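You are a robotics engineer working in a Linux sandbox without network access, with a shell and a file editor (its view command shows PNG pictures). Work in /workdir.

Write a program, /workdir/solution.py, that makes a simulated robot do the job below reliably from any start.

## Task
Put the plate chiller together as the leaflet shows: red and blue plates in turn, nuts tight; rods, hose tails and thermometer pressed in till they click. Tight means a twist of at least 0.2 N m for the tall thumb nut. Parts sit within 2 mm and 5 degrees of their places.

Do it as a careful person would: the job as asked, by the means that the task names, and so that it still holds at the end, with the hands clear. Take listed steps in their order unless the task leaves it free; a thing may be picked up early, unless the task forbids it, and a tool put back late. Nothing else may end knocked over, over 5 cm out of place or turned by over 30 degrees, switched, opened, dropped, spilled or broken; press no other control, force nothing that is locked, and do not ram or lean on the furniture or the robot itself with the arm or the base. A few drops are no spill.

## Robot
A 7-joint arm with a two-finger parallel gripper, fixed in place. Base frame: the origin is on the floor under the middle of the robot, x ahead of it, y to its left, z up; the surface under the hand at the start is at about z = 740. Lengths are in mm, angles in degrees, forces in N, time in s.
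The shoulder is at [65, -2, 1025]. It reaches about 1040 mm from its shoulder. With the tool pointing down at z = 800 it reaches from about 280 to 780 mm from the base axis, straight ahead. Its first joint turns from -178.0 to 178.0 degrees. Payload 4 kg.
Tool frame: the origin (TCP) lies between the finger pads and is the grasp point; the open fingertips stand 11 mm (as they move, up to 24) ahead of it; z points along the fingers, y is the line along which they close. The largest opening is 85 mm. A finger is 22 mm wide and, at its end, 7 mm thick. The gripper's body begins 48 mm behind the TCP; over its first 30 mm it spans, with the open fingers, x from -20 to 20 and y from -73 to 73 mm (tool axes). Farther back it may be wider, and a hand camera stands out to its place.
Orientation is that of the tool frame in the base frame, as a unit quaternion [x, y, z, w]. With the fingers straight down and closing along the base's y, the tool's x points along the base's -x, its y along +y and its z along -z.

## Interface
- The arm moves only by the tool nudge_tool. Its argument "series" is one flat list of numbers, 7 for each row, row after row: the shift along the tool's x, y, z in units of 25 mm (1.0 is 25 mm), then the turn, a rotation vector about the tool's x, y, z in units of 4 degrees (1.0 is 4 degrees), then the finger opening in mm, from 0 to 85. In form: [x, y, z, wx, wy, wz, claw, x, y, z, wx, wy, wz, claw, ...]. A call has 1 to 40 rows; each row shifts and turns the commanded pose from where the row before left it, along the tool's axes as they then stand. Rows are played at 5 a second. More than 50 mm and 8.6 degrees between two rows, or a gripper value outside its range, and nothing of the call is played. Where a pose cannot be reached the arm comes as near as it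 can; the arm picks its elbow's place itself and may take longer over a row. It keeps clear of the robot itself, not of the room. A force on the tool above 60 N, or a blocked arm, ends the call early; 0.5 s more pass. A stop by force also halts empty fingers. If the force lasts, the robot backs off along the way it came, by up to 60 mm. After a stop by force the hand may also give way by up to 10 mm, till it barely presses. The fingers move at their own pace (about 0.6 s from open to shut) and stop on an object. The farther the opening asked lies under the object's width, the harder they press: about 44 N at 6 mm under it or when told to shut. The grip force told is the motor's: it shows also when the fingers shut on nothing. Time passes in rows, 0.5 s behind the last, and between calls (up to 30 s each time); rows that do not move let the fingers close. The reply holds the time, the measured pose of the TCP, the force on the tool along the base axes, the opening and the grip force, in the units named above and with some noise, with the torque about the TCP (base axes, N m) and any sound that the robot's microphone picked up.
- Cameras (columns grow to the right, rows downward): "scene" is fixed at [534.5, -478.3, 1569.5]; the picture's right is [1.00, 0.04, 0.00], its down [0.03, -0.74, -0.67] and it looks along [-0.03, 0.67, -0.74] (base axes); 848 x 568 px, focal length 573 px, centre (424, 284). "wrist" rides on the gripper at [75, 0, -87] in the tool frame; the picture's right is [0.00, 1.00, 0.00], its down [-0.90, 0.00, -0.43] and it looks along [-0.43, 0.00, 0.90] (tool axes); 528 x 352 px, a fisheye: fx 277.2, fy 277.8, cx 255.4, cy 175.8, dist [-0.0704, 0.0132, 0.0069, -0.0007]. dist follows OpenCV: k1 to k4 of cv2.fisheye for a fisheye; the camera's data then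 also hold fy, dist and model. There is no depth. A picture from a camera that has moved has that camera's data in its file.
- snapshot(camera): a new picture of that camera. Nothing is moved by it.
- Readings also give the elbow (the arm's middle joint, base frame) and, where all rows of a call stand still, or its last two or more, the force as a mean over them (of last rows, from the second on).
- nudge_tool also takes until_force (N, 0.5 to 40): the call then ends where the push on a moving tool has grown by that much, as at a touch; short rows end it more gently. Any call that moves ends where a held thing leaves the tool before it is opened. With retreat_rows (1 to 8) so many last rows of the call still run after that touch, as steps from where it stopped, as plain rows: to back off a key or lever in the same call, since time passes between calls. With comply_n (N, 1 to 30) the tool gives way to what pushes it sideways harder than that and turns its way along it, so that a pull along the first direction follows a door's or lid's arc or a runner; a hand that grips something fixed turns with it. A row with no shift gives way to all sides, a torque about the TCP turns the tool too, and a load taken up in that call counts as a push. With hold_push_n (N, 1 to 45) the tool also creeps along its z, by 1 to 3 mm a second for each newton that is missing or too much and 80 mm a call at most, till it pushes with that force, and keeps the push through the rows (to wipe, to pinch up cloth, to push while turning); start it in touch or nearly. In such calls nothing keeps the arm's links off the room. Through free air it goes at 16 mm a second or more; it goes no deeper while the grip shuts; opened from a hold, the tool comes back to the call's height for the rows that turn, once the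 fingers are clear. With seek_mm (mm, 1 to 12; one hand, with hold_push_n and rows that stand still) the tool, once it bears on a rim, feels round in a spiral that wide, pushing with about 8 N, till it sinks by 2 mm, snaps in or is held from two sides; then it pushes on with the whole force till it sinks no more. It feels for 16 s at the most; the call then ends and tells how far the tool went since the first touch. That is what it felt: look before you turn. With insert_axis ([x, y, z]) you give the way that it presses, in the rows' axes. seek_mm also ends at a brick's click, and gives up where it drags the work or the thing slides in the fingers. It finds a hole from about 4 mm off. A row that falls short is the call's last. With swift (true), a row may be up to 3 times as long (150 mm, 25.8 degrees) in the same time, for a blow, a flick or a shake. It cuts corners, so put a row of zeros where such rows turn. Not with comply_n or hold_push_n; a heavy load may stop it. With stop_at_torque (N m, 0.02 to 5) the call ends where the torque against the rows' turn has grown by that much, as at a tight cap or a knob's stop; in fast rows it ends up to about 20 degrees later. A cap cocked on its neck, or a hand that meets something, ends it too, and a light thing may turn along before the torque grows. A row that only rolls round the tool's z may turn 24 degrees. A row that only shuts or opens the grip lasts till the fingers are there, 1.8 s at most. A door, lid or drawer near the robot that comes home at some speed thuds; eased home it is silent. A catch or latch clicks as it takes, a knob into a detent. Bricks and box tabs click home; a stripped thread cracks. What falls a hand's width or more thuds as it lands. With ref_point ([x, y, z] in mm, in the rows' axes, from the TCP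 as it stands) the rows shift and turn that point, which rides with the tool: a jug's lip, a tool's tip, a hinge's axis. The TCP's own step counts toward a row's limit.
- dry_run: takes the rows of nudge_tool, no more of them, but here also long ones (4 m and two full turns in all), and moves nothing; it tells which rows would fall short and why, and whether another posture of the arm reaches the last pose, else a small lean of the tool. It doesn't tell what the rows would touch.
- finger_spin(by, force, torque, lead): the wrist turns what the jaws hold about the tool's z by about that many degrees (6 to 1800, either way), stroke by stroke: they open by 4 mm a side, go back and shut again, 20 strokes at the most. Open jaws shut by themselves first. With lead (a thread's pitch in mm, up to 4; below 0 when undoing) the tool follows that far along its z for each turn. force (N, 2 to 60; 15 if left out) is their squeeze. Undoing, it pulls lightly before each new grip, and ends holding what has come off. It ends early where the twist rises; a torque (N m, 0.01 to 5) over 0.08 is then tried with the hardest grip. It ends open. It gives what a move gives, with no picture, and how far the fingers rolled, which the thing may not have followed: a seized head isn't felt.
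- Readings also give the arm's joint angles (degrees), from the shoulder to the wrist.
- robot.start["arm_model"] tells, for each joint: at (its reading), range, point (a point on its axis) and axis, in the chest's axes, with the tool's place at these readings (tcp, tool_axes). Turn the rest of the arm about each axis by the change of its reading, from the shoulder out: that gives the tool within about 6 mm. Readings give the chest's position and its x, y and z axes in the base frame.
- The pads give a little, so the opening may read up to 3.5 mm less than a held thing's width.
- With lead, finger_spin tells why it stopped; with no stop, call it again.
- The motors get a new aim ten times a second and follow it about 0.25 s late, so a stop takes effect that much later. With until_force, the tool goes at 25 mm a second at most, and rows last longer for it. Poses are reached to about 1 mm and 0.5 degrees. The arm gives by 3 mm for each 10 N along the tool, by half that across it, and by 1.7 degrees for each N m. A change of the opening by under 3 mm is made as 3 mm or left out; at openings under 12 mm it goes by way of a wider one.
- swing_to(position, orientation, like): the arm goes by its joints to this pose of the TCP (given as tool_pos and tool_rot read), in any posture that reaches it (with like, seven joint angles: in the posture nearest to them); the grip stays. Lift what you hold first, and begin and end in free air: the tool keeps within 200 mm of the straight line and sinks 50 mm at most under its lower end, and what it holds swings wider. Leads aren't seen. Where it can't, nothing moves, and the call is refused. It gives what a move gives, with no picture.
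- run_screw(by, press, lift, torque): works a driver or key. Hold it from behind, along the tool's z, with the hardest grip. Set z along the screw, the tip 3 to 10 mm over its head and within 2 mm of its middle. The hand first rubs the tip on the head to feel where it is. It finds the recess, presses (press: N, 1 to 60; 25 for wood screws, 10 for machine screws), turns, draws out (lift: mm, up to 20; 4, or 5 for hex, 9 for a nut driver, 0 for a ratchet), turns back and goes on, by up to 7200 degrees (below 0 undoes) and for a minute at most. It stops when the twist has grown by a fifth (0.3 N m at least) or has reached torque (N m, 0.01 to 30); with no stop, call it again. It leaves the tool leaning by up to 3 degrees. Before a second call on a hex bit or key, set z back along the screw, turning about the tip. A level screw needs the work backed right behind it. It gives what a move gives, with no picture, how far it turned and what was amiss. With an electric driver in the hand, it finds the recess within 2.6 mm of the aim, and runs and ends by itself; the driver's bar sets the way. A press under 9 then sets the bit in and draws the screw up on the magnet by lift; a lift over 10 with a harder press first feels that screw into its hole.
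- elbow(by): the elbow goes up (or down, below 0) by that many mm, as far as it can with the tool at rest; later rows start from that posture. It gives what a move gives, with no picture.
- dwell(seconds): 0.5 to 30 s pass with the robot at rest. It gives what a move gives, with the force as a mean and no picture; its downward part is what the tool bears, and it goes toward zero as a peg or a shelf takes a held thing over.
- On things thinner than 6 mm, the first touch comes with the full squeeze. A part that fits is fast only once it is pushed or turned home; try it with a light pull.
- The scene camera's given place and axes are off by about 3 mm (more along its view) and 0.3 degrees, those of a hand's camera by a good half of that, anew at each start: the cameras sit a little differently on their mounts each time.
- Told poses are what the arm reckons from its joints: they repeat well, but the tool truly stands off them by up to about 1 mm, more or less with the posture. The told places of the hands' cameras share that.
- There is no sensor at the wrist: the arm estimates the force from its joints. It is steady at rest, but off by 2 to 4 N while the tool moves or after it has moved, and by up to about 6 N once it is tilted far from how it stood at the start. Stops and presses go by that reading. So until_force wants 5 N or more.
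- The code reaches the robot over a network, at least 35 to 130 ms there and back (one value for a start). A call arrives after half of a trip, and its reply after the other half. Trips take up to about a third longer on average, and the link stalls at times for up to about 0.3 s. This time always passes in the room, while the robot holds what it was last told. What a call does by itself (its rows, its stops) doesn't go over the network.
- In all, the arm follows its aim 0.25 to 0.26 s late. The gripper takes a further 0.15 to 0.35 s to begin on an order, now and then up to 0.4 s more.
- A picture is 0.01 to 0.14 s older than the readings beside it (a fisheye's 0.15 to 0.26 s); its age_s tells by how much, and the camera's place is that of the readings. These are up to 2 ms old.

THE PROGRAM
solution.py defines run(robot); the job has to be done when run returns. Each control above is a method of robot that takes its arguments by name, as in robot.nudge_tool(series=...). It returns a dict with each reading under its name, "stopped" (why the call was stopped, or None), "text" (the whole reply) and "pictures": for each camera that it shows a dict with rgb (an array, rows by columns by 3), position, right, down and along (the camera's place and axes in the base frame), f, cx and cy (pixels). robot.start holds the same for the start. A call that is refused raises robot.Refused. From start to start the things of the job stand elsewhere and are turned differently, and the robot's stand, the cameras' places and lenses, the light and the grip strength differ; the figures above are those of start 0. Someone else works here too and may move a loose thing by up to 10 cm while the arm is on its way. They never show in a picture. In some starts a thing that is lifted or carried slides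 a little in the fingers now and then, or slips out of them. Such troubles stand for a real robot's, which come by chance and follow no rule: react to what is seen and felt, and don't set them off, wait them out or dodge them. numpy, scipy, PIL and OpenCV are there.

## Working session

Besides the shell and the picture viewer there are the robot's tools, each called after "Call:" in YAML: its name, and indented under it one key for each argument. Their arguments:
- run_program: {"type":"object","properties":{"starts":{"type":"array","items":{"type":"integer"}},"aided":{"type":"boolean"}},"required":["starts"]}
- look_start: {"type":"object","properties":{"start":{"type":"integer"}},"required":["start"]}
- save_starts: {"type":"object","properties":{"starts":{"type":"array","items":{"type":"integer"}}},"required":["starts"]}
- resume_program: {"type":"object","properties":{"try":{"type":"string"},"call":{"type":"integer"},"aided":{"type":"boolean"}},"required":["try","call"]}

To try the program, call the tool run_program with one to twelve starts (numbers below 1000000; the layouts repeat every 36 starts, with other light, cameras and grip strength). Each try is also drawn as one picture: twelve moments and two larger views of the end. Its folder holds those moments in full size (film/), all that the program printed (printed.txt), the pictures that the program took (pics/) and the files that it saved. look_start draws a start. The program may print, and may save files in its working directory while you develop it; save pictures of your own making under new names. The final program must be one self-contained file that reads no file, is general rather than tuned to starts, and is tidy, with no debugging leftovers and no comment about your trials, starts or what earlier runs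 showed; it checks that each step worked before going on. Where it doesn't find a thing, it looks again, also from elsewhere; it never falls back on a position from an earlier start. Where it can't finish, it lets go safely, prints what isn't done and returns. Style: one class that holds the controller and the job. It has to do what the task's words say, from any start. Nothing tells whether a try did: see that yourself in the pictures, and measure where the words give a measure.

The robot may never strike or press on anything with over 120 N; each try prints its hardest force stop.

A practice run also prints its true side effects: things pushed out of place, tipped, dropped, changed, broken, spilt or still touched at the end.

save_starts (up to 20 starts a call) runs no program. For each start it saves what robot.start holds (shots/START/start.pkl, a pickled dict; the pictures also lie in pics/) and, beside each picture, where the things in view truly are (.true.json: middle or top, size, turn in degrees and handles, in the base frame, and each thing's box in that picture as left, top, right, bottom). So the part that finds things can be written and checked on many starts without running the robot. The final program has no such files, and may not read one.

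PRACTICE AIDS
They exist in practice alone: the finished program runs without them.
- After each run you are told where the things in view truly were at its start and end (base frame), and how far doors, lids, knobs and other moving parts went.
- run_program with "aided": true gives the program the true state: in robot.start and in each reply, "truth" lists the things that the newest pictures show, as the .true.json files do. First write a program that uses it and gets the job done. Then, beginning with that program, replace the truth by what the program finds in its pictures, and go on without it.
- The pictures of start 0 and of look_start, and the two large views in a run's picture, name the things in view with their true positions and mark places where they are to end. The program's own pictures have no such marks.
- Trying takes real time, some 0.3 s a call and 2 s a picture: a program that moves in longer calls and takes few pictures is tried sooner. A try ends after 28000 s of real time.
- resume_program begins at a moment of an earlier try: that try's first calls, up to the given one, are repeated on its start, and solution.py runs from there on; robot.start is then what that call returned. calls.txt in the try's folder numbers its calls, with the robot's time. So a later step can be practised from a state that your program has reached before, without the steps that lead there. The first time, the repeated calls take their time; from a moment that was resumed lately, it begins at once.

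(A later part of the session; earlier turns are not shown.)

```bash
cd /workdir; cat dev/src/10_head.py dev/src/20_init.py
```

```text
"""Puts the plate chiller together: rods, gasket plates, pressure plate, nuts, hose tails, thermometer."""
from functools import lru_cache
from itertools import product
from types import SimpleNamespace

import cv2
import numpy as np
from scipy.ndimage import map_coordinates
from scipy.spatial.transform import Rotation

TABLE = 740.0
UP = np.array([0.0, 0.0, 1.0])
UPPER_ARM, FOREARM, WRIST_TO_TCP = 420.8, 314.4, 309.5
SHORTEST_SPAN, LONGEST_SPAN = 250.0, 726.0
CARRY_HEIGHT = 838.0
CAMERA_AT = np.array([75.0, 0.0, -88.0])

# The kit, in each part's own frame: mm, z up from its lower end. "cover" is the pressure plate.
ROD_HOLES = [(-84, 0), (84, 0)]
STUDS = [(-44, -42), (44, 42), (-44, 42), (44, -42)]
SOCKETS = {'red': [(-64, -14.5), (64, 14.5)], 'blue': [(-64, 14.5), (64, -14.5)]}
WIDE_HOLES = [(x, -29.5) for x in (-66, -22, 22, 66)]
BLOCK_HOLES = {'rod': [(-66, 28.5, 14), (66, 28.5, 14)], 'thermometer': [(x, y, 8) for x, y in [(0, 28.5)] + WIDE_HOLES]}
RACK_PITCH, RACK_TOP = 86.0, TABLE + 14
KIT = [('cover', None, 1), ('base', None, 1), ('block', None, 1), ('plate', 'red', 4), ('plate', 'blue', 4), ('rod', None, 2),
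       ('tail', 'red', 2), ('tail', 'blue', 2), ('thermometer', None, 1), ('nut', None, 4)]
PLATE_PITCH = 4.2
TIGHT = 0.3
GASKET = [(-44, 26.2), (72, 26.2), (75.5, 23), (75.5, 7), (72, 3.8), (59, 2.5), (56.5, -1), (49, -23), (44, -26.2)]

# Boxes: x, y, half length, half width, bottom, top.
BOXES = {
    'base': [(0, 0, 100, 56, 0, 15)],
    'block': [(0, 0, 82, 48, 0, 26.3)],
    'plate': [(0, 0, 91, 28, 0, 2.3), (0, 0, 76.5, 27.5, 2.3, 4.2)],
    'cover': [(0, 0, 97, 28, 0, 10), (-44, 0, 13, 55, 0, 10), (44, 0, 13, 55, 0, 10)],
    'rack': [(x, 0, 6, 170, 0, 14) for x in (-49, 49)] + [(0, y, 43, 6, 0, 10) for y in (-86, 0, 86)],
    'leaflet': [(0, 1.5, 213, 1.5, 0, 302)],
}
# Round pieces: x, y, bottom, top, radius.
ROUNDS = {
    'base': [(x, y, 15, 83, 4) for x, y in STUDS],
    'cover': [(x, y, 10, 25, 10.5) for x, y in SOCKETS['red'] + SOCKETS['blue']] + [(0, 0, 10, 28, 7)],
    'rod': [(0, 0, 0, 11.5, 3), (0, 0, 11.5, 66, 4), (0, 0, 66, 71, 3.1), (0, 0, 71, 75, 2)],
    'nut': [(0, 0, 0, 12, 8), (0, 0, 12, 27, 12.8)],
    'tail': [(0, 0, 0, 12, 6.2), (0, 0, 12, 28, 9), (0, 0, 28, 51, 6.5)],
    'thermometer': [(0, 0, 0, 19.3, 2.25), (0, 0, 19.3, 29.5, 21.6)],
}
# Holes and painted circles: x, y, z, radius, the shade that is stronger inside.
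CIRCLES = {
    'base': [(x, y, 15, 3.2, 'dark') for x, y in ROD_HOLES],
    'block': [(x, y, 26.3, 6.5, 'dark') for x, y in WIDE_HOLES],
    'cover': ([(x, y, 24, 6.6, 'dark') for x, y in SOCKETS['red'] + SOCKETS['blue']] + [(0, 0, 28, 7, 'any')]
              + [(x, y, 10, 4.9, 'any') for x, y in STUDS + ROD_HOLES]),
    'nut': [(0, 0, 27, 4.2, 'dark'), (0, 0, 0, 4.2, 'dark')],
    'thermometer': [(0, 0, 29.5, 20, 'light')],
}
# How a part can lie: the tilt of its z, and the place along z that shows best from above.
RESTS = {
    'base': [(0, 15)], 'block': [(0, 25)], 'cover': [(0, 8)], 'plate': [(0, 3)], 'rod': [(90, 37)],
    'nut': [(0, 27), (90, 16), (180, 9)], 'tail': [(90, 25), (0, 25), (180, 25)], 'thermometer': [(42.6, 28)],
}
# Least score of the shape seen from above, and least share of its lines, for a part to count as seen.
LEAST_SCORE = {'base': 0.4, 'block': 0.4, 'cover': 0.45, 'plate': 0.2, 'rod': 0.2, 'nut': 0.3, 'tail': 0.5, 'thermometer': 0.3}
LEAST_MATCH = {'base': 0.35, 'block': 0.35, 'cover': 0.35, 'plate': 0.33, 'rod': 0.31, 'nut': 0.33, 'tail': 0.33,
               'thermometer': 0.33}
# Gripped along its z: the width there, the deepest and the shallowest place for the fingertips, the most slant.
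END_GRIPS = {'rod': (8, 39, 51, 0), 'plate': (56, -11.5, 2.5, 0), 'cover': (14, 11.5, 17.5, 16), 'nut': (25.5, 3, 17, 16),
             'tail': (13, 29, 37, 0), 'thermometer': (44, 10, 22, 16)}
# Gripped from aside: the width and the place along z, the best first.
SIDE_GRIPS = {'rod': [(8, 34), (8, 50)], 'nut': [(25.5, 19)], 'tail': [(18, 21), (13, 42), (12.4, 0)],
              'thermometer': [(44, 23.5)]}
# Tilts at which a part may be set down to be gripped anew, the most helpful first.
SET_DOWN_TILTS = {'rod': (90,), 'nut': (0, 90), 'tail': (0, 90), 'thermometer': (42.6,)}
# How far a held part may be from where it is thought: along and about x, y and z.
HOLD_DOUBT = {'rod': (1, 1, 2, 2, 2, 0), 'plate': (1, 1, 3, 1.5, 1.5, 0.5), 'cover': (1, 1, 3, 1, 1, 1.5),
              'nut': (0.3, 0.3, 2, 0, 0, 0), 'tail': (0.3, 0.3, 2, 0, 0, 0), 'thermometer': (2, 2, 3, 1, 1, 0)}
NAMES = {'rod': 'guide rod', 'plate': 'gasket plate', 'cover': 'pressure plate', 'nut': 'thumb nut', 'tail': 'hose tail'}
SHADES = {'base': 'grey', 'block': 'wood', 'cover': 'grey', 'rod': 'wood', 'nut': 'grey', 'thermometer': 'grey'}


def turn(vector):
    """Rotation matrix of a rotation vector in degrees."""
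    return cv2.Rodrigues(np.radians(np.asarray(vector, float)))[0]


def turn_vector(matrix):
    """Rotation vector, in degrees, of a rotation matrix."""
    return np.degrees(Rotation.from_matrix(matrix).as_rotvec())


def lean_of(axes):
    """Rotation vector by which a tool with these axes leans away from pointing straight down."""
    return unit(np.cross(-UP, axes[:, 2])) * angle_between(-UP, axes[:, 2])


def yawed(angle):
    return turn([0, 0, angle])


def heading(vector):
    return np.degrees(np.arctan2(vector[1], vector[0]))


def wrap(angle, period=360.0):
    return (angle + period / 2) % period - period / 2


def unit(vector):
    return vector / (np.linalg.norm(vector, axis=-1, keepdims=True) + 1e-9)


def angle_between(a, b):
    return np.degrees(np.arccos(np.clip(unit(a) @ unit(b), -1, 1)))


def level_distance(a, b):
    return np.hypot(a[0] - b[0], a[1] - b[1])


def facing(yaw, tilt=0.0):
    """Tool axes: fingers down, camera side towards yaw, fingers leaning that way by tilt."""
    return yawed(yaw) @ np.diag([1.0, -1.0, -1.0]) @ turn([0, tilt, 0])


def fingertip(opening):
    """How far the fingertips stand ahead of the TCP."""
    return np.sqrt(57.15 ** 2 - (opening / 2 - 5.5) ** 2) - 32.85


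def thing(kind, pos, axes, colour=None):
    return SimpleNamespace(kind=kind, pos=np.array(pos, float), axes=axes, colour=colour, fixed=False, seen=True,
                           match=0.0, score=0.0, misses=0, screwed=0.0)


def point_of(part, *local):
    return part.pos + part.axes @ np.array(local, float)


def slant_in(grip, part):
    """The angle, about the line along which the fingers close, from the fingers to the part's z."""
    x, _, z = part.axes[:, 2] @ grip.axes
    return np.degrees(np.arctan2(x, z))


def name_of(kind, colour=None):
    return ' '.join(filter(None, [colour, NAMES.get(kind, kind)]))


def box_points(low, high, spacing):
    """Points on the faces of a box."""
    grid = np.array(list(product(*(np.linspace(a, b, 2 + int(abs(b - a) / spacing)) for a, b in zip(low, high)))))
    return grid[((grid == grid.min(0)) | (grid == grid.max(0))).any(1)]


def circle_points(x, y, z, radius, count):
    angle = np.linspace(0, 2 * np.pi, count, endpoint=False)
    return np.stack([x + radius * np.cos(angle), y + radius * np.sin(angle), np.full(count, float(z))], 1)


@lru_cache(None)
def pieces(kind):
    """Surface points of each convex piece of a part."""
    boxes = [box_points((x - a, y - b, low), (x + a, y + b, high), 12) for x, y, a, b, low, high in BOXES.get(kind, [])]
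    return boxes + [np.concatenate([circle_points(x, y, z, r, 16) for z in np.linspace(low, high, 4)])
                    for x, y, low, high, r in ROUNDS.get(kind, [])]


def surface(part):
    return np.concatenate(pieces(part.kind)) @ part.axes.T + part.pos


def middle(kind):
    points = np.concatenate(pieces(kind))
    return (points.min(0) + points.max(0)) / 2


def centre(part):
    return point_of(part, *middle(part.kind))


def resting(kind, place, axes, support, colour=None, anchor=None):
    """A part with its middle (or the anchor on its z) over the place and its lowest point on the support's height."""
    part = thing(kind, np.r_[place[:2], 0] - axes @ (middle(kind) if anchor is None else anchor * UP), axes, colour)
    part.pos[2] += support - surface(part)[:, 2].min()
    return part


def gap(points, part):
    """Distance of each point from the part, below zero inside it."""
    x, y, z = np.moveaxis((points - part.pos) @ part.axes, -1, 0)
    result = np.full(x.shape, np.inf)
    for cx, cy, a, b, low, high in BOXES.get(part.kind, []):
        result = np.minimum(result, np.maximum.reduce([abs(x - cx) - a, abs(y - cy) - b, low - z, z - high]))
    for cx, cy, low, high, r in ROUNDS.get(part.kind, []):
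        result = np.minimum(result, np.maximum.reduce([np.hypot(x - cx, y - cy) - r, low - z, z - high]))
    return result


@lru_cache(None)
def hand_pieces(opening):
    """Surface points of fingers, links, body, camera and wrist in the tool frame."""
    side, tip = opening / 2, fingertip(opening)
    links = [(11, 3.6, (side + 3.6, tip - 3.6), (side + 3.6, tip - 34)),
             (13.5, 6.5, (side + 9, tip - 40), (side + 25.5, tip - 51)),
             (19.5, 6, (side + 7.5, tip - 44.5), (13.2, -77.5)),
             (12, 6, (side + 25.5, tip - 51), (60, -65 - 0.28 * opening))]
    result = []
    for (width, radius, start, end), sign in product(links, (-1, 1)):
        span = np.subtract(end, start)
        bar = box_points((-width, -radius, -radius), (width, np.linalg.norm(span) + radius, radius), 7)
        result.append((bar @ turn([heading(span), 0, 0]).T + [0, *start]) * [1, sign, 1])
    body = [((-30, -38, -80), (30, 38, -63)), ((-38, -40, -150), (38, 40, -80)), ((-56, -20, -122), (-38, 20, -80)),
            ((-45, -45, -320), (70, 45, -150))]
    camera = box_points((-30, -17, -32), (15, 17, 0), 15) @ turn([0, -25.5, 0]).T + CAMERA_AT
    return result + [box_points(low, high, 18) for low, high in body] + [camera]


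def hand_points(pos, axes, opening):
    return np.concatenate(hand_pieces(round(opening))) @ axes.T + pos


def camera_pose(view, mount):
    """The camera's place and axes: as told, put right by how it really sits on its mount."""
    return view.eye + view.lens @ mount[:3], view.lens @ turn(mount[3:])


def project(view, mount, points):
    """Pixel (column, row) of each point in a picture of the wrist's fisheye."""
    eye, axes = camera_pose(view, mount)
    x, y, z = np.moveaxis((points - eye) @ axes, -1, 0)
    radius = np.hypot(x, y) + 1e-9
    angle = np.arctan2(radius, z)
    bent = angle * np.polyval([*view.dist[::-1], 1], np.minimum(angle, 1.2) ** 2) / radius
    return np.stack([view.cx + view.fx * bent * x, view.cy + view.fy * bent * y], -1)


def sample(image, pixels, outside=0.0):
    return map_coordinates(image, [pixels[..., 1], pixels[..., 0]], order=1, cval=outside)


def shades(rgb, table):
    """How much each pixel looks like each material, judged against the table's colour."""
    tone = np.log(cv2.GaussianBlur(rgb.astype(np.float32), (0, 0), 0.7) + 8)
    u, v = tone[..., 0] - tone[..., 1] - table[0], tone[..., 2] - tone[..., 1] - table[1]
    solid = np.clip((np.hypot(u, v) - 0.03) / 0.11, 0, 1)
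    maps = {'red': (u + 1.2 * np.minimum(v - 0.1, 0) - 0.22) / 0.4, 'blue': (v - u - 0.1) / 0.4,
            'wood': np.minimum(-0.02 - v, u - 0.1) / 0.1, 'table': 1 - solid,
            'grey': np.minimum(solid, 2 - np.hypot(u - 0.14, v - 0.13) / 0.09)}
    maps = {name: np.clip(value, 0, 1).astype(np.float32) for name, value in maps.items()}
    light = np.exp(tone.mean(-1) - table[2])
    maps.update(light=light, dark=-light, redness=np.float32(u + np.minimum(v, 0)), blueness=np.float32(v - u),
                u=np.float32(u), v=np.float32(v))
    return maps


def outline(part, eye):
    """The part's lines that face the eye, in its own frame: points, directions, shade and whether it is a cord."""
    eye = (eye - part.pos) @ part.axes
    lines = []

    def straight(a, b, shade='any', cord=False):
        a, b = np.array(a, float), np.array(b, float)
        count = int(np.clip(np.linalg.norm(b - a) / 3, 2, 24))
        lines.append((a + np.outer((np.arange(count) + 0.5) / count, b - a), np.tile(unit(b - a), (count, 1)), shade, cord))

    def ring(x, y, z, radius, shade='any', cord=False):
        points = circle_points(x, y, z, radius, int(np.clip(2.5 * radius, 16, 40)))
        lines.append((points, np.cross(UP, points - [x, y, z]) / radius * np.sign(eye[2] - z), shade, cord))

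    if part.kind == 'plate':
        side = 1 if part.colour == 'red' else -1
        loop = [(turned * x, turned * side * y, 3.5) for turned in (1, -1) for x, y in GASKET]
        for a, b in zip(loop, np.roll(loop, -1, 0)):
            straight(a, b, part.colour + 'ness', True)
        for x in (-1, 1):
            ring(64 * x, -14.5 * x * side, 3.5, 9, part.colour + 'ness', True)
    elif part.kind == 'leaflet':
        corners = [(-213, 0, 200), (-213, 0, 0), (213, 0, 0), (213, 0, 200)]
        for a, b in zip(corners, corners[1:]):
            straight(a, b)
    else:
        for x, y, a, b, low, high in BOXES.get(part.kind, []):
            corners = np.array([(x - a, y - b), (x + a, y - b), (x + a, y + b), (x - a, y + b)], float)
            for start, end in zip(corners, np.roll(corners, -1, 0)):
                near = (eye[:2] - start) @ [end[1] - start[1], start[0] - end[0]] > 0
                z = low if near and part.kind != 'base' else high
                straight((*start, z), (*end, z))
                outer = gap(lines[-1][0] * [1, 1, 0] + (low + high) / 2 * UP, thing(part.kind, 0, np.eye(3))) > -0.1
                lines[-1] = (lines[-1][0][outer], lines[-1][1][outer], 'any', False)
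    for x, y, low, high, radius in ROUNDS.get(part.kind, []) if part.kind != 'cover' else []:
        spread = np.degrees(np.arccos(min(1, radius / level_distance(eye, (x, y)))))
        for side in (-spread, spread):
            flank = [x, y, 0] + yawed(heading(eye - [x, y, 0]) + side) @ [radius, 0, 0]
            straight(flank + low * UP, flank + high * UP)
        for z in {'base': [], 'rod': {0, 75} & {low, high}, 'thermometer': {low} - {0}}.get(part.kind, [low, high]):
            ring(x, y, z, radius)
    for circle in CIRCLES.get(part.kind, []):
        ring(*circle)
    return lines


def stencil(part, cell):
    """Weights, seen from above, that score a shade inside the part's footprint against the rim around it."""
    half = int((np.abs(surface(part)[:, :2]).max() + 14) / cell)

    def drawn(points):
        return np.int32(np.round(16 * ((points @ part.axes.T + part.pos)[:, :2] / cell + half)))

    inside = np.zeros((2 * half + 1,) * 2, np.uint8)
    if part.kind == 'plate':
        for points, *_ in outline(part, part.pos + UP):
            cv2.polylines(inside, [drawn(points)], False, 1, max(1, round(4 / cell)), shift=4)
    else:
        for points in pieces(part.kind)[part.kind == 'thermometer':]:
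            cv2.fillConvexPoly(inside, cv2.convexHull(drawn(points)), 1, shift=4)
    away = cv2.distanceTransform(1 - inside, cv2.DIST_L2, 3) * cell
    rim = (away > 2.5) & (away < 10)
    return np.float32(inside / inside.sum() - rim / rim.sum())


class ChillerAssembly:
    """The controller and the job. A step that goes amiss raises RuntimeError and is then tried again."""

    def __init__(self, robot):
        self.robot = robot
        points = robot.start['arm_model']['point']
        self.shoulder = np.array(robot.start['chest position']) + [*points[0][:2], points[1][2]]
        self.mount = np.zeros(6)
        self.table_colour = self.table_outline = self.table_sector = None
        self.parts = []
        self.base = self.block = self.cover = None
        self.held = self.held_at = self.held_axes = None
        self.clicked = False
        self.read(robot.start)
        self.aim, self.aim_axes, self.claw = self.pos, self.axes, 85.0

    # ---- Moving

    def read(self, reply):
        self.reply = reply
        self.pos = np.array(reply['tool_pos'], float)
        self.axes = Rotation.from_quat(reply['tool_rot']).as_matrix()
        self.joints = np.array(reply['joint angles'], float)
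        self.opening = reply['opening']
        self.stopped = reply.get('stopped')
        self.clicked |= any(line.startswith('heard') and ('snap' in line or 'click' in line)
                            for line in reply.get('text', '').splitlines())
        if self.held is not None:
            self.held.pos, self.held.axes = self.pos + self.axes @ self.held_at, self.axes @ self.held_axes

    def hold(self, part):
        """Notes how the part sits in the hand."""
        self.held, self.held_at, self.held_axes = part, (part.pos - self.pos) @ self.axes, self.axes.T @ part.axes

    def send(self, rows, **options):
        """Plays the rows; tells whether they ran to their end."""
        before = self.opening
        for first in range(0, len(rows), 40):
            self.read(self.robot.nudge_tool(series=[float(v) for row in rows[first:first + 40] for v in row], **options))
            if self.held is not None and ('left the tool' in (self.stopped or '') or self.opening < before - 4):
                lost, self.held = self.held, None
                lost.seen = False
                self.aim, self.aim_axes = self.pos, self.axes
                raise RuntimeError(f'the {name_of(lost.kind, lost.colour)} slipped out of the fingers')
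            if self.stopped:
                return False
        return True

    def glide(self, poses, step=40.0, **options):
        """Goes through the poses in straight lines; tells whether it got to the last one unstopped."""
        rows, pos, axes = [], self.aim, self.aim_axes
        for next_pos, next_axes in poses:
            shift, twist = next_pos - pos, turn_vector(axes.T @ next_axes)
            count = int(max(1, np.ceil(np.linalg.norm(shift) / step), np.ceil(np.linalg.norm(twist) / 8)))
            rows += [[*(shift @ axes @ turn(twist * i / count)) / count / 25, *twist / count / 4, self.claw]
                     for i in range(count)]
            pos, axes = next_pos, next_axes
        if self.send(rows, **options):
            self.aim, self.aim_axes = pos, axes
            if np.linalg.norm(self.pos - pos) < 4 and np.linalg.norm(turn_vector(self.axes.T @ axes)) < 1.5:
                return True
        elif len(poses) == 1 and 'line' in self.reply['text']:
            way = unit(pos - self.aim)
            self.aim = self.aim + way * ((self.pos - self.aim) @ way)
            return False
        self.aim, self.aim_axes = self.pos, self.axes
        return False

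    def move(self, pos, axes=None, step=30.0):
        """Goes straight to a pose in free air."""
        pose = np.array(pos, float), self.aim_axes if axes is None else axes
        if not self.glide([pose], step) and (self.stopped or not self.glide([pose], step)):
            raise RuntimeError('the hand did not get where it was sent')

    def feel(self, pos, force=7.0, step=5.0):
        """Goes straight towards a place, but no farther than a touch; tells how far it stayed from it."""
        way = unit(pos - self.aim)
        self.glide([(pos, self.aim_axes)], step, until_force=force)
        return (pos - self.pos) @ way

    def press(self, force, rows=8, **options):
        self.send([[0] * 6 + [self.claw]] * rows, hold_push_n=force, **options)
        self.aim, self.aim_axes = self.pos, self.axes

    def roll(self, angle, **options):
        """Turns the tool about its z, clockwise seen from behind; tells whether it got all the way."""
        count = int(np.ceil(abs(angle) / 24))
        ran = self.send([[0, 0, 0, 0, 0, angle / count / 4, self.claw]] * count, **options)
        self.aim_axes = self.aim_axes @ turn([0, 0, angle])
        if options or np.linalg.norm(turn_vector(self.axes.T @ self.aim_axes)) > 4:
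            self.aim, self.aim_axes = self.pos, self.axes
        return ran

    def jaws(self, opening):
        self.held, self.claw = None, float(np.clip(opening, 0, 85))
        self.send([[0] * 6 + [self.claw]] * 2)

    def posture(self, pos, axes):
        """Joint angles that reach the pose with the elbow up and some room to spare, or None."""
        wrist = pos - WRIST_TO_TCP * axes[:, 2] - self.shoulder
        span = np.linalg.norm(wrist)
        if not SHORTEST_SPAN <= span <= LONGEST_SPAN:
            return None
        bend = np.degrees(np.arccos((span ** 2 - UPPER_ARM ** 2 - FOREARM ** 2) / (2 * UPPER_ARM * FOREARM)))
        lean = angle_between(wrist, UP) - np.degrees(np.arccos((span ** 2 + UPPER_ARM ** 2 - FOREARM ** 2)
                                                               / (2 * UPPER_ARM * span)))
        hand = (yawed(heading(wrist)) @ turn([0, lean + bend, 0])).T @ axes
        joints = np.array([heading(wrist), lean, 0, bend, -heading(hand[:, 2]), angle_between(hand[:, 2], UP),
                           heading(hand[2])])
        if abs(joints[4]) > 90 and joints[5] < 35:
            joints[4:] = wrap(joints[4] + 180), -joints[5], wrap(joints[6] + 180)
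        return joints if abs(joints[4]) < 140 and joints[5] < 112 and abs(joints[6]) < 155 else None

    def within_reach(self, pos, axes):
        """The nearest place on the same level that the arm's length allows."""
        wrist = pos - WRIST_TO_TCP * axes[:, 2] - self.shoulder
        out = np.hypot(*wrist[:2])
        nearest, farthest = (np.sqrt(max(span ** 2 - wrist[2] ** 2, 0)) for span in (SHORTEST_SPAN + 1, LONGEST_SPAN - 1))
        return pos + unit(wrist * [1, 1, 0]) * (np.clip(out, nearest, farthest) - out)

    def eased(self, pos, axes):
        """The pose, drawn into reach and set more upright as far as the wrist needs."""
        for share in np.linspace(0, 1, 11):
            tool = turn(-share * lean_of(axes)) @ axes
            if self.posture(self.within_reach(pos, tool), tool) is not None:
                return self.within_reach(pos, tool), tool
        return self.within_reach(pos, axes), axes

    def rise(self, height=CARRY_HEIGHT + 25):
        self.move(*self.eased(np.r_[self.aim[:2], max(self.aim[2], height)], self.aim_axes), step=20)

    def room(self, pos, axes, opening, load=None, ignore=()):
        """The least gap from the hand, and a load given in the tool frame, to the things; below 0 at the table."""
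        points = hand_points(pos, axes, opening)
        if points[:, 2].min() < TABLE + 1.2:
            return -1.0
        if load is not None:
            points = np.r_[points, load @ axes.T + pos]
        least = 100.0
        low = points[points[:, 2] < TABLE + 140]
        for part in self.parts:
            if part is self.held or any(part is other for other in ignore):
                continue
            if part.kind == 'leaflet':
                least = min(least, gap(points, part).min() - 8)
            elif len(low) and level_distance(part.pos, pos) < (450 if part.kind in BOXES else 280):
                least = min(least, gap(low, part).min())
        return least

    def load(self):
        return None if self.held is None else (surface(self.held) - self.pos) @ self.axes

    def route(self, start, end, height, pull):
        """Poses on an arc round the arm's column at that height, drawn in by pull in the middle."""
        def described(pos, axes):
            wrist = pos - WRIST_TO_TCP * axes[:, 2] - self.shoulder
            own = yawed(-heading(wrist)) @ axes
            return np.array([heading(wrist), np.hypot(*wrist[:2]), pos[2], *lean_of(own),
                             heading(turn(-lean_of(own)) @ own[:, 0])])

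        first, last = (described(*self.eased(np.r_[pos[:2], max(pos[2], height)], axes)) for pos, axes in (start, end))
        change = last - first
        count = int(max(2, np.linalg.norm(end[0] - start[0]) / 30, pull / 10, abs(change[0]) / 4, abs(change[6]) / 10,
                        np.linalg.norm(change[3:6]) / 7))
        poses = []
        for share in np.linspace(0, 1, count + 1):
            azimuth, out, z, *lean, twist = first + share * change
            axes = yawed(azimuth) @ turn(lean) @ facing(twist)
            pos = self.shoulder + yawed(azimuth) @ [out - pull * np.sin(np.pi * share), 0, 0] + WRIST_TO_TCP * axes[:, 2]
            poses.append(self.eased(np.r_[pos[:2], z], axes))
        return poses

    def travel(self, pos, axes, claw=None, floor=CARRY_HEIGHT):
        """Up, round the column and down to a pose, with hand and load over the floor's height and clear of things."""
        if self.joints[1] < -30 or abs(self.joints[2]) > 25:
            self.rise(TABLE + 160)
            self.swing(self.aim, self.aim_axes, needed=False)
        start, load = (self.aim, self.aim_axes), self.load()
        wide = self.opening if claw is None else max(self.opening, claw)
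        body = np.concatenate(hand_pieces(round(wide)) + ([] if load is None else [load]))
        lowest = floor - min((body @ tool.T)[:, 2].min() for tool in (self.aim_axes, axes))
        for rise, pull in sorted(product(range(0, 300, 20), (0, 60, 120)), key=sum):
            poses = self.route(start, (pos, axes), lowest + rise, pull)
            ends = min(self.room(*poses[0], wide, load), self.room(*poses[-1], wide, load))
            if all(self.room(*pose, wide, load) >= min(14, max(ends - 2, 4)) for pose in poses):
                break
        else:
            raise RuntimeError('there is no free way for the hand')
        if np.linalg.norm(poses[0][0] - self.aim) > 1 and claw is not None and claw != self.claw:
            self.move(*poses.pop(0))
        self.claw = self.claw if claw is None else float(np.clip(claw, 0, 85))
        poses += [(pos, axes)] * (1 + (np.linalg.norm(poses[-1][0] - pos) > 1))
        if not self.glide(poses):
            if self.stopped:
                raise RuntimeError('the hand met something on its way')
            above = self.eased(np.r_[pos[:2], max(pos[2], lowest + rise + 60)], axes)
            self.glide([self.eased(np.r_[self.aim[:2], max(self.aim[2], above[0][2])], self.aim_axes)])
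            self.swing(*above)
            self.move(pos, axes)

    def swing(self, pos, axes, needed=True):
        """Goes to a pose by the joints, into the posture with the elbow up."""
        joints = self.posture(pos, axes)
        like = {} if joints is None else {'like': joints.tolist()}
        try:
            self.read(self.robot.swing_to(position=pos.tolist(), orientation=Rotation.from_matrix(axes).as_quat().tolist(),
                                          **like))
        except self.robot.Refused:
            if needed:
                self.move(pos, axes)
            return
        self.aim, self.aim_axes = (self.pos, self.axes) if self.stopped else (pos, axes)
```

```bash
cd /workdir; cat dev/src/30_see.py
```

```text
    # ---- Seeing

    def develop(self, picture, pos, axes, opening):
        """A wrist picture with its shades and the pixels that the hand leaves free."""
        rgb = picture['rgb']
        tone = np.log(cv2.GaussianBlur(rgb.astype(np.float32), (0, 0), 1.0) + 8).reshape(-1, 3)
        colour = np.stack([tone[:, 0] - tone[:, 1], tone[:, 2] - tone[:, 1], tone[:, 1]], 1)
        green = (colour[:, 0] < -0.08) & (colour[:, 1] < 0) & (colour[:, 1] > -0.25) & (colour[:, 2] > 4)
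        if green.mean() > 0.05 or self.table_colour is None:
            self.table_colour = np.median(colour[green], 0)
        view = SimpleNamespace(eye=np.array(picture['position']), fx=picture['f'], fy=picture['fy'], cx=picture['cx'],
                               cy=picture['cy'], dist=list(picture['dist']), shades=shades(rgb, self.table_colour),
                               lens=np.array([picture['right'], picture['down'], picture['along']]).T)
        rows, columns = np.indices(rgb.shape[:2])
        view.free = np.uint8(np.hypot(columns - view.cx, rows - view.cy) < 0.97 * view.fx)
        self.paint(view, view.free, [points @ axes.T + pos for points in hand_pieces(round(opening))[:9]], 0)
        return view

    def paint(self, view, image, point_sets, value):
        for points in point_sets:
            hull = cv2.convexHull(np.int32(np.round(project(view, self.mount, points))))
            cv2.fillConvexPoly(image, hull, value)

    def free_pixels(self, view, covering):
        free = view.free.copy()
        for part in covering:
            self.paint(view, free, [points @ part.axes.T + part.pos for points in pieces(part.kind)], 0)
        return cv2.erode(free, np.ones((3, 3), np.uint8)).astype(np.float32)

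    def overhead(self, views, shade, height, window, cell, covering=()):
        """A shade on a level plane within the window (x, y, x, y), merged over the views."""
        x, y = np.meshgrid(np.arange(window[0], window[2], cell), np.arange(window[1], window[3], cell))
        points = np.stack([x, y, np.full_like(x, height)], -1)
        total, weights = np.zeros(x.shape, np.float32), np.full(x.shape, 1e-9, np.float32)
        for view in views:
            pixels = np.float32(project(view, self.mount, points))
            ray = camera_pose(view, self.mount)[0] - points
            weight = cv2.remap(self.free_pixels(view, covering), pixels, None, cv2.INTER_LINEAR)
            weight *= (400 * ray[..., 2] / (ray ** 2).sum(-1)) ** 3
            total += weight * cv2.remap(view.shades[shade], pixels, None, cv2.INTER_LINEAR)
            weights += weight
        return total / weights

    def measure_lines(self, part, view, reach, covering):
        """Where the picture shows the part's lines: their points, directions across, places that way, clearness."""
        eye = camera_pose(view, self.mount)[0]
        lines = outline(part, eye)
        local = np.concatenate([line[0] for line in lines])
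        index = np.concatenate([np.full(len(line[0]), i) for i, line in enumerate(lines)])
        points = local @ part.axes.T + part.pos
        pixels = project(view, self.mount, points)
        along = project(view, self.mount, points + np.concatenate([line[1] for line in lines]) @ part.axes.T) - pixels
        across = unit(along) @ [[0, 1], [-1, 0]]
        sight = points + unit(eye - points) * np.r_[1.5, 3:90:4][:, None, None]
        seen = (sample(self.free_pixels(view, covering), pixels) > 0.9) & (gap(sight, part).min(0) > -0.25)
        for other in self.parts:
            if other is not part and other is not self.held and level_distance(other.pos, part.pos) < 130:
                seen &= gap(sight, other).min(0) > -1.0
        steps = np.arange(-reach - 0.5, reach + 0.6, 0.5)
        zoom = max(1.0, 190 / np.linalg.norm(eye - centre(part)))
        probes = pixels[:, None] + zoom * steps[:, None] * across[:, None]
        strength = np.zeros(probes.shape[:2])
        for shade, cord in {line[2:] for line in lines}:
            use = seen & np.isin(index, [i for i, line in enumerate(lines) if line[2:] == (shade, cord)])
            side = across[use, None] * (max(1.5, 2.5 * view.fx / np.linalg.norm(eye - part.pos)) if cord else 1.0)

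            def rise(name):
                return sample(view.shades[name], probes[use] - side) - sample(view.shades[name], probes[use] + side)

            if cord:
                image = view.shades[shade]
                strength[use] = (2 * sample(image, probes[use]) - sample(image, probes[use] - side)
                                 - sample(image, probes[use] + side))
            elif shade == 'any':
                strength[use] = np.sqrt(rise('light') ** 2 + 4 * rise('u') ** 2 + 4 * rise('v') ** 2)
            else:
                strength[use] = rise(shade)
        inner = strength[:, 1:-1]
        peaks = (inner >= strength[:, :-2]) & (inner > strength[:, 2:])
        best = np.argmax(peaks * np.sqrt(np.maximum(inner, 0)) * np.exp(-(steps[1:-1] / reach) ** 2), 1) + 1
        rows = np.arange(len(best))
        before, peak, after = (strength[rows, best + i] for i in (-1, 0, 1))
        offset = steps[best] + 0.25 * np.clip((after - before) / (2 * peak - before - after + 1e-9), -1, 1)
        clear = np.clip(peak / 0.15 - 0.2, 0, 1) * peaks[rows, best - 1]
        return local[seen], across[seen] / zoom, (offset + (pixels * across).sum(1) / zoom)[seen], clear[seen]

    def fit(self, part, views, doubt=(5, 5, 0, 0, 0, 5), reach=(5, 3, 2, 2), covering=(), riders=(), calibrate=False):
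        """Shifts and turns the part and its riders, each way within its doubt, till their lines lie on the pictures'."""
        scale = np.r_[doubt, np.array([3, 3, 3, 0.3, 0.3, 0.3]) * calibrate]
        group = [(member, member.pos, member.axes) for member in (part, *riders)]
        hub, mount, loose = centre(part), self.mount, np.flatnonzero(scale)

        def shifted(points, change):
            return hub + change[:3] * scale[:3] + (points - hub) @ turn(change[3:6] * scale[3:6]).T

        def misses(change):
            lens = mount + change[6:] * scale[6:]
            return np.concatenate([(project(view, lens, shifted(points, change)) * across).sum(1) - found
                                   for view, points, across, found, _ in lines])

        change, part.match = np.zeros(12), 0.0
        for pixels in reach:
            lines = [(view, local @ axes.T + pos, *rest) for view, (member, pos, axes) in product(views, group)
                     for local, *rest in [self.measure_lines(member, view, pixels, covering)]]
            clear = np.concatenate([line[4] for line in lines])
            if len(clear) < 12:
                return 0.0
            miss = misses(change)
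            slopes = np.stack([(misses(change + 0.01 * np.eye(12)[i]) - miss) / 0.01 for i in loose], 1)
            step = np.zeros(len(loose))
            for _ in range(5):
                weight = 0.4 * clear / (1 + ((miss + slopes @ step) / (0.3 * pixels)) ** 2) ** 2
                step = -np.linalg.solve(slopes.T * weight @ slopes + np.eye(len(loose)),
                                        slopes.T * weight @ miss + change[loose])
            change[loose] += step
            self.mount = mount + change[6:] * scale[6:]
            for member, pos, axes in group:
                member.pos, member.axes = shifted(pos, change), turn(change[3:6] * scale[3:6]) @ axes
        part.match = float(np.sum(clear * np.exp(-(misses(change) / 0.9) ** 2)) / (len(clear) + 6))
        return part.match

    def views_of(self, place, views, count=3):
        """The nearest views that show the place."""
        showing = [view for view in views if sample(view.free, project(view, self.mount, place[None]))[0]]
        return sorted(showing, key=lambda view: np.linalg.norm(camera_pose(view, self.mount)[0] - place))[:count]

    def candidates(self, kind, colour, views, window, covering, count, rest, support):
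        """Places where the part's shade has its shape: score, place, heading."""
        tilt, anchor = rest
        cell = 3.0 if kind in ('base', 'block', 'cover') else 2.0

        def lying(yaw):
            return resting(kind, np.zeros(2), yawed(yaw) @ turn([0, tilt, 0]), support, colour, anchor)

        image = self.overhead(views, SHADES.get(kind, colour), point_of(lying(0), 0, 0, anchor)[2], window, cell, covering)
        on_table = np.zeros(image.shape, np.uint8)
        cv2.fillConvexPoly(on_table, np.int32((self.table_outline - window[:2]) / cell), 1)
        best, best_yaw = np.zeros(image.shape, np.float32), np.zeros(image.shape)
        for yaw in range(0, 180, 4) if kind in BOXES else range(0, 360, 20) if tilt % 180 else [0]:
            score = cv2.filter2D(image, -1, stencil(lying(yaw), cell), borderType=cv2.BORDER_CONSTANT)
            best_yaw[score > best] = yaw
            best = np.maximum(best, score)
        best *= cv2.dilate(on_table, np.ones((7, 7), np.uint8))
        for _ in range(count):
            _, score, _, (column, row) = cv2.minMaxLoc(best)
            if score > LEAST_SCORE[kind]:
                yield score, window[:2] + cell * np.array([column, row]), best_yaw[row, column]
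            cv2.circle(best, (column, row), int((60 if kind in BOXES else 20) / cell), 0, -1)

    def find(self, kind, colour, views, window, count=1, rests=None, support=TABLE, covering=None, askew=False):
        """Up to so many parts of a kind in the window that are not known yet, best first."""
        covering = self.parts if covering is None else covering
        found = []
        for tilt, anchor in rests or RESTS[kind]:
            round_from_above = kind not in BOXES and not tilt % 180
            turns = 1 if round_from_above else {'block': 2, 'rod': 2, 'tail': 2, 'nut': 8, 'thermometer': 12}.get(kind, 1)
            shifts = {'block': (0, -12, 12), 'rod': (0, -8, 8)}.get(kind, (0,))
            for score, place, yaw in self.candidates(kind, colour, views, window, covering, count + 1, (tilt, anchor), support):
                near = self.views_of(np.r_[place, support + 15], views)
                trials = [resting(kind, place + shift * yawed(yaw)[:2, 0], yawed(yaw + 360 * i / turns) @ turn([0, tilt, 0]),
                                  support, colour, anchor) for i, shift in product(range(turns), shifts)]
                for part in trials if near else []:
                    if askew:
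                        self.fit_askew(part, near)
                        continue
                    if kind == 'thermometer':
                        self.fit(part, near, (5, 5, 0, 0, 0, 15), (8, 5, 3), covering)
                    self.fit(part, near, (4, 4, 0, 0, 0, 0 if round_from_above else 10), covering=covering)
                part = max(trials, key=lambda trial: trial.match)
                part.score = score
                if part.match > LEAST_MATCH[kind] and not self.is_known(part):
                    found.append(part)
        result = []
        for part in sorted(found, key=lambda part: -part.score * part.match):
            if all(level_distance(centre(part), centre(other)) > (50 if kind in BOXES else 18) for other in result):
                result.append(part)
        return result[:count]

    def fit_askew(self, part, views):
        """Fits a part that may lie at any height and slant."""
        self.fit(part, views, (8, 8, 8, 10, 10, 10), (12, 8, 5, 3) if part.kind in BOXES else (6, 4, 3))
        return self.fit(part, views, (2, 2, 3, 4, 4, 4), (3, 2, 2))

    def is_known(self, part):
        return any(other.kind == part.kind and other.colour == part.colour
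                   and np.linalg.norm(centre(other) - centre(part)) < 6 for other in self.parts)

    def find_table(self, views):
        reach = np.array([-1000, -1000, 1000, 1000])
        window = np.tile(self.shoulder[:2], 2) + reach
        green = np.uint8(self.overhead(views, 'table', TABLE, window, 5.0) > 0.6)
        green = cv2.morphologyEx(cv2.morphologyEx(green, cv2.MORPH_OPEN, np.ones((3, 3))), cv2.MORPH_CLOSE, np.ones((9, 9)))
        border = max(cv2.findContours(green, cv2.RETR_EXTERNAL, cv2.CHAIN_APPROX_NONE)[0], key=cv2.contourArea)
        self.table_outline = cv2.convexHull(border)[:, 0] * 5.0 + window[:2]

    def table_window(self):
        return np.r_[self.table_outline.min(0) - 30, self.table_outline.max(0) + 30]

    def find_leaflet(self, views):
        """The leaflet, by its lower edge: a long pale strip with the table before it and at both ends."""
        window, cell = self.table_window(), 4.0
        pale = self.overhead(views, 'grey', TABLE + 8, window, cell)
        green = self.overhead(views, 'table', TABLE + 8, window, cell)
        grid = np.stack(np.meshgrid(*[np.arange(-62, 63) * cell] * 2), -1)
        best = (0, None)
        for yaw in range(0, 360, 2):
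            x, y = np.moveaxis(grid @ yawed(yaw)[:2, :2], -1, 0)
            strip = (abs(x) < 210) & (y > 2) & (y < 26)
            front = (abs(x) < 210) & (y < -2) & (y > -18)
            ends = (abs(x) > 216) & (abs(x) < 240) & (abs(y) < 20)
            score = (cv2.filter2D(pale, -1, np.float32(strip / strip.sum()))
                     * cv2.filter2D(green, -1, np.float32(front / front.sum() + 0.5 * ends / ends.sum())))
            _, top, _, spot = cv2.minMaxLoc(score)
            if top > best[0]:
                best = top, thing('leaflet', np.r_[window[:2] + cell * np.array(spot), TABLE], yawed(yaw) @ turn([-28.7, 0, 0]))
        leaflet = best[1]
        leaflet.score = best[0]
        self.fit(leaflet, self.views_of(leaflet.pos, views), (8, 8, 0, 0, 0, 3), (8, 5, 3, 2))
        return leaflet
```

```bash
cd /workdir; cat dev/src/40_look.py
```

```text
    # ---- Looking about

    def look(self):
        self.read(self.robot.dwell(seconds=0.5))
        return self.develop(self.robot.snapshot(camera='wrist')['pictures']['wrist'], self.pos, self.axes, self.opening)

    def look_at(self, place, twist=0, distance=220.0, aside=0.0):
        """A picture of the place from above, with the camera's side turned about that far from outwards."""
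        azimuth = heading(place - self.shoulder)
        leaflets = [part for part in self.parts if part.kind == 'leaflet']
        for farther, turned, lean in sorted(product((0, 60, 120), range(-135, 136, 45), (0, 15, 30, 45)),
                                            key=lambda way: way[0] + abs(way[1] - twist) + 2 * way[2]):
            axes = facing(azimuth + turned, lean)
            eye = place - axes @ ((distance + farther) * np.array([-0.24, 0, 0.97]) + [0, aside, 0])
            pos = self.within_reach(eye - axes @ CAMERA_AT, axes)
            if (np.linalg.norm(pos + axes @ CAMERA_AT - eye) < 50 and self.posture(pos, axes) is not None
                    and self.room(pos, axes, 85, self.load()) > 20 and pos[2] > TABLE + 90
                    and all(gap(np.linspace(place, eye, 80), leaflet).min() > 5 for leaflet in leaflets)):
                self.travel(pos, axes, None if self.held else 85)
                return self.look()
        raise RuntimeError('there is no free view of the place')

    def sector(self):
        """The directions from the arm's column between which the scene camera shows the green table."""
        view = self.robot.start['pictures']['scene']
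        angles, radii = np.meshgrid(np.arange(-170, 171.0), np.arange(250, 800, 10.0))
        points = self.shoulder * [1, 1, 0] + np.stack([radii * np.cos(np.radians(angles)), radii * np.sin(np.radians(angles)),
                                                       np.full_like(radii, TABLE)], -1)
        x, y, z = np.moveaxis((points - view['position']) @ np.array([view['right'], view['down'], view['along']]).T, -1, 0)
        pixels = np.stack([x, y], -1) * view['f'] / np.maximum(z, 1e-3)[..., None] + [view['cx'], view['cy']]
        red, green, blue = (sample(cv2.blur(view['rgb'][..., i].astype(np.float32), (3, 3)), pixels) for i in range(3))
        table = cv2.erode(np.uint8((green > 1.12 * red) & (green > 1.03 * blue) & (green > 30)), np.ones((3, 3))) > 0
        return np.percentile(angles[table], [1, 99]) if table.sum() > 500 else np.array([-80.0, 80.0])

    def overview(self, shift=0.0):
        """Pictures of the whole table from high up, in an outer and an inner arc."""
        low, high = self.table_sector
        views = []
        for out, height, lean, angles in ((630, 1180, 28, np.linspace(high - 18, low + 18, 4)),
                                          (400, 1150, 18, np.linspace(low + 28, high - 28, 3))):
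            for angle in angles + shift:
                axes = facing(angle, lean)
                pos = self.shoulder * [1, 1, 0] + yawed(angle) @ [out, 0, height] - axes @ CAMERA_AT
                if self.table_outline is None and not views:
                    self.swing(pos, axes)
                self.travel(pos, axes, None if self.held else 85)
                views.append(self.look())
        return views

    def survey(self):
        """Finds the leaflet and the kit, and how the wrist camera sits on its mount."""
        self.table_sector = self.sector()
        self.base = self.block = self.cover = None
        views = self.overview()
        self.find_table(views)
        self.parts = [self.find_leaflet(views)]
        for shift in (12, -12, None):
            if self.cover is None and not self.take_stock(views, KIT[:1]):
                views += self.calibrate()
            missing = self.take_stock(views)
            if not missing or shift is None:
                break
            views += self.overview(shift)
        if missing:
            print('Not seen so far:', ', '.join(missing))
        if self.base is None or self.cover is None:
            raise RuntimeError('the base or the pressure plate is not to be seen')

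    def take_stock(self, views, kit=KIT):
        """Adds the parts of the kit that are not known yet; tells which are still missing."""
        missing = []
        for kind, colour, count in kit:
            def lacking():
                return count - sum(part.kind == kind and part.colour == colour for part in self.parts)

            if kind in ('rod', 'thermometer') and self.block is not None:
                self.parts += self.in_block(kind, views)[:lacking()]
            for rests in (RESTS.get(kind)[:1], RESTS[kind]):
                if lacking():
                    self.parts += self.find(kind, colour, views, self.table_window(), lacking(), rests,
                                            RACK_TOP if kind == 'plate' else TABLE)
            if lacking():
                missing.append(name_of(kind, colour))
            elif kind in ('base', 'block', 'cover'):
                setattr(self, kind, next(part for part in self.parts if part.kind == kind))
        self.parts = [part for part in self.parts if part.kind != 'rack']
        for colour in SOCKETS:
            plates = [part for part in self.parts if part.kind == 'plate' and part.colour == colour]
            if plates:
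                ends = max(product(plates, plates), key=lambda pair: level_distance(pair[0].pos, pair[1].pos))
                self.parts.append(resting('rack', (ends[0].pos + ends[1].pos) / 2, plates[0].axes, TABLE, colour))
        return missing

    def in_block(self, kind, views):
        """The rods or the thermometer that stand in holes of the block and are not known yet, best first."""
        found = [thing(kind, point_of(self.block, *hole), self.block.axes) for hole in BLOCK_HOLES[kind]]
        for part in found:
            near = self.views_of(centre(part), views)
            if near:
                self.fit(part, near, (1.5, 1.5, 0, 0, 0, 0) if kind == 'rod' else (4, 4, 1, 2, 2, 0))
        return sorted((part for part in found if part.match > LEAST_MATCH[kind] and not self.is_known(part)),
                      key=lambda part: -part.match)

    def calibrate(self):
        """Looks at the pressure plate from three sides; what the views disagree on is the camera's offset."""
        for _ in range(3):
            views = [self.look_at(self.cover.pos, twist, distance) for twist, distance in ((-90, 215), (0, 280), (90, 215))]
            mount = self.mount
            if self.fit(self.cover, views, reach=(8, 6, 4, 3, 2, 2), calibrate=True) > 0.5:
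                return views
            self.mount = mount
            self.search(self.cover)
        raise RuntimeError('the views of the pressure plate do not agree')

    def confirm(self, part, view, riders=()):
        """Sharpens the place of the part and its riders from a new picture, if it is still about where it was."""
        before = thing(part.kind, part.pos, part.axes)
        round_from_above = abs(part.axes[2, 2]) > 0.99 and part.kind not in BOXES
        doubt = (3, 3, 0, 0, 0, 0 if round_from_above else 1 if riders else 4)
        for reach in ((5, 3, 2, 2), (10, 7, 4, 3, 2, 2)):
            match = self.fit(part, [view], doubt, reach, [self.held] if self.held else [], riders)
            if match > LEAST_MATCH[part.kind] and np.linalg.norm(part.pos - before.pos) < 6:
                return True
            self.carry_along(part, before, riders)
        return False

    def search(self, part):
        """Finds a part again that was moved or dropped: first around its last place, then on the whole table."""
        place = np.r_[centre(part)[:2], TABLE + 15]
        self.parts = [other for other in self.parts if other is not part]
        try:
            views = self.views_round(place, 290)
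            found = self.find_anywhere(part, views, np.tile(place[:2], 2) + [-230, -230, 230, 230])
            if found is None:
                views += self.overview(part.misses % 3 * 8 - 8)
                found = self.find_anywhere(part, views, self.table_window())
            if found is not None and level_distance(centre(found), place) > 90:
                place = centre(found)
                found = self.find_anywhere(found, self.views_round(place, 250), np.tile(place[:2], 2) + [-130, -130, 130, 130])
            if found is None:
                part.misses += 1
                raise RuntimeError(f'a {name_of(part.kind, part.colour)} is not to be seen')
            part.pos, part.axes, part.match, part.seen = found.pos, found.axes, found.match, True
        finally:
            self.parts.append(part)

    def views_round(self, place, distance):
        """Pictures of a place from both sides, as far as the camera gets there."""
        views = []
        for twist in (-70, 70):
            try:
                views.append(self.look_at(place, twist, distance))
            except RuntimeError:
                self.back_off()
        return views

    def find_anywhere(self, part, views, window):
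        """The best find of a lost part: in the block, on the table, straight under where it was or on other things."""
        kind, colour = part.kind, part.colour
        found = self.find(kind, colour, views, window)
        if kind in BLOCK_HOLES and self.block is not None:
            self.refind_block(views)
            found += self.in_block(kind, views)
        if max((trial.match for trial in found), default=0) < 1.5 * LEAST_MATCH[kind]:
            askew = [thing(kind, part.pos - fall * UP, part.axes, colour) for fall in range(0, 50, 7)]
            near = self.views_of(centre(part), views)
            askew = [trial for trial in askew if near and self.fit_askew(trial, near) > LEAST_MATCH[kind]]
            leaflets = [other for other in self.parts if other.kind == 'leaflet']
            for support in TABLE + np.array([3, 16, 30, 48, 68]):
                askew += self.find(kind, colour, views, window, 3, support=support, covering=leaflets, askew=True)
            for trial in askew:
                trial.match *= 0.85
            found += [trial for trial in askew if surface(trial)[:, 2].min() > TABLE - 3 and not self.is_known(trial)]
        return max(found, key=lambda trial: trial.match, default=None)

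    def refind_block(self, views):
        others = [part for part in self.parts if part.kind == 'leaflet']
        for block in self.find('block', None, views, np.tile(self.block.pos[:2], 2) + [-230, -230, 230, 230], covering=others):
            self.carry_along(self.block, block, [part for part in self.parts if part.kind in BLOCK_HOLES and not part.fixed
                                                 and gap(part.pos + UP, self.block) < 0])

    def carry_along(self, holder, now, riders):
        """Moves the holder to its new pose, and what rides on it likewise."""
        rotation, origin = turn(turn_vector(now.axes @ holder.axes.T)), holder.pos
        for part in [holder] + [rider for rider in riders if rider is not holder]:
            part.pos, part.axes = now.pos + rotation @ (part.pos - origin), rotation @ part.axes

    def sight_chiller(self, view):
        """Sharpens where the chiller stands; if it is not there any more, finds it again and tells so."""
        riders = [part for part in self.parts if part.fixed]
        showing = [part for part in riders if part.kind in ('cover', 'nut')]
        before = thing('base', self.base.pos, self.base.axes)
        there = self.confirm(self.base, view, showing)
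        now = thing('base', self.base.pos, self.base.axes)
        self.carry_along(self.base, before, showing)
        if not there:
            views = [self.look_at(self.base.pos, 0, 330, aside) for aside in (-120, 120)]
            covering = [part for part in self.parts if part.kind == 'leaflet']
            found = self.find('base', None, views, np.tile(now.pos[:2], 2) + [-280, -280, 280, 280], covering=covering)
            if not found:
                raise RuntimeError('the base is not to be seen')
            now = found[0]
            now.axes = now.axes @ yawed(0 if now.axes[:, 0] @ before.axes[:, 0] > 0 else 180)
        self.carry_along(self.base, now, riders)
        return there

    def sight_cover(self):
        """Measures from two sides how the pressure plate lies on the stack."""
        views = [self.look_at(self.cover.pos, twist, 200) for twist in (-90, 90)]
        if self.sight_chiller(views[0]):
            self.fit(self.base, views, (2, 2, 0, 0, 0, 1), riders=[self.cover])
            self.fit(self.base, views, (1, 1, 0, 0, 0, 1))
            self.fit(self.cover, views, (1.5, 1.5, 2, 0, 0, 1))

    def sight_hold(self, view):
        """Measures how the part sits in the fingers, where it may have slid down."""
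        part = self.held
        doubt = HOLD_DOUBT[part.kind]
        trials = [thing(part.kind, part.pos - slide * UP, part.axes, part.colour) for slide in range(0, 19, 3)]
        for trial in trials:
            self.fit(trial, [view], doubt)
        best = max(trials, key=lambda trial: trial.match - 0.002 * np.linalg.norm(trial.pos - part.pos))
        part.match = best.match
        if best.match > 0.2:
            part.pos, part.axes = best.pos, best.axes
            self.hold(part)
```

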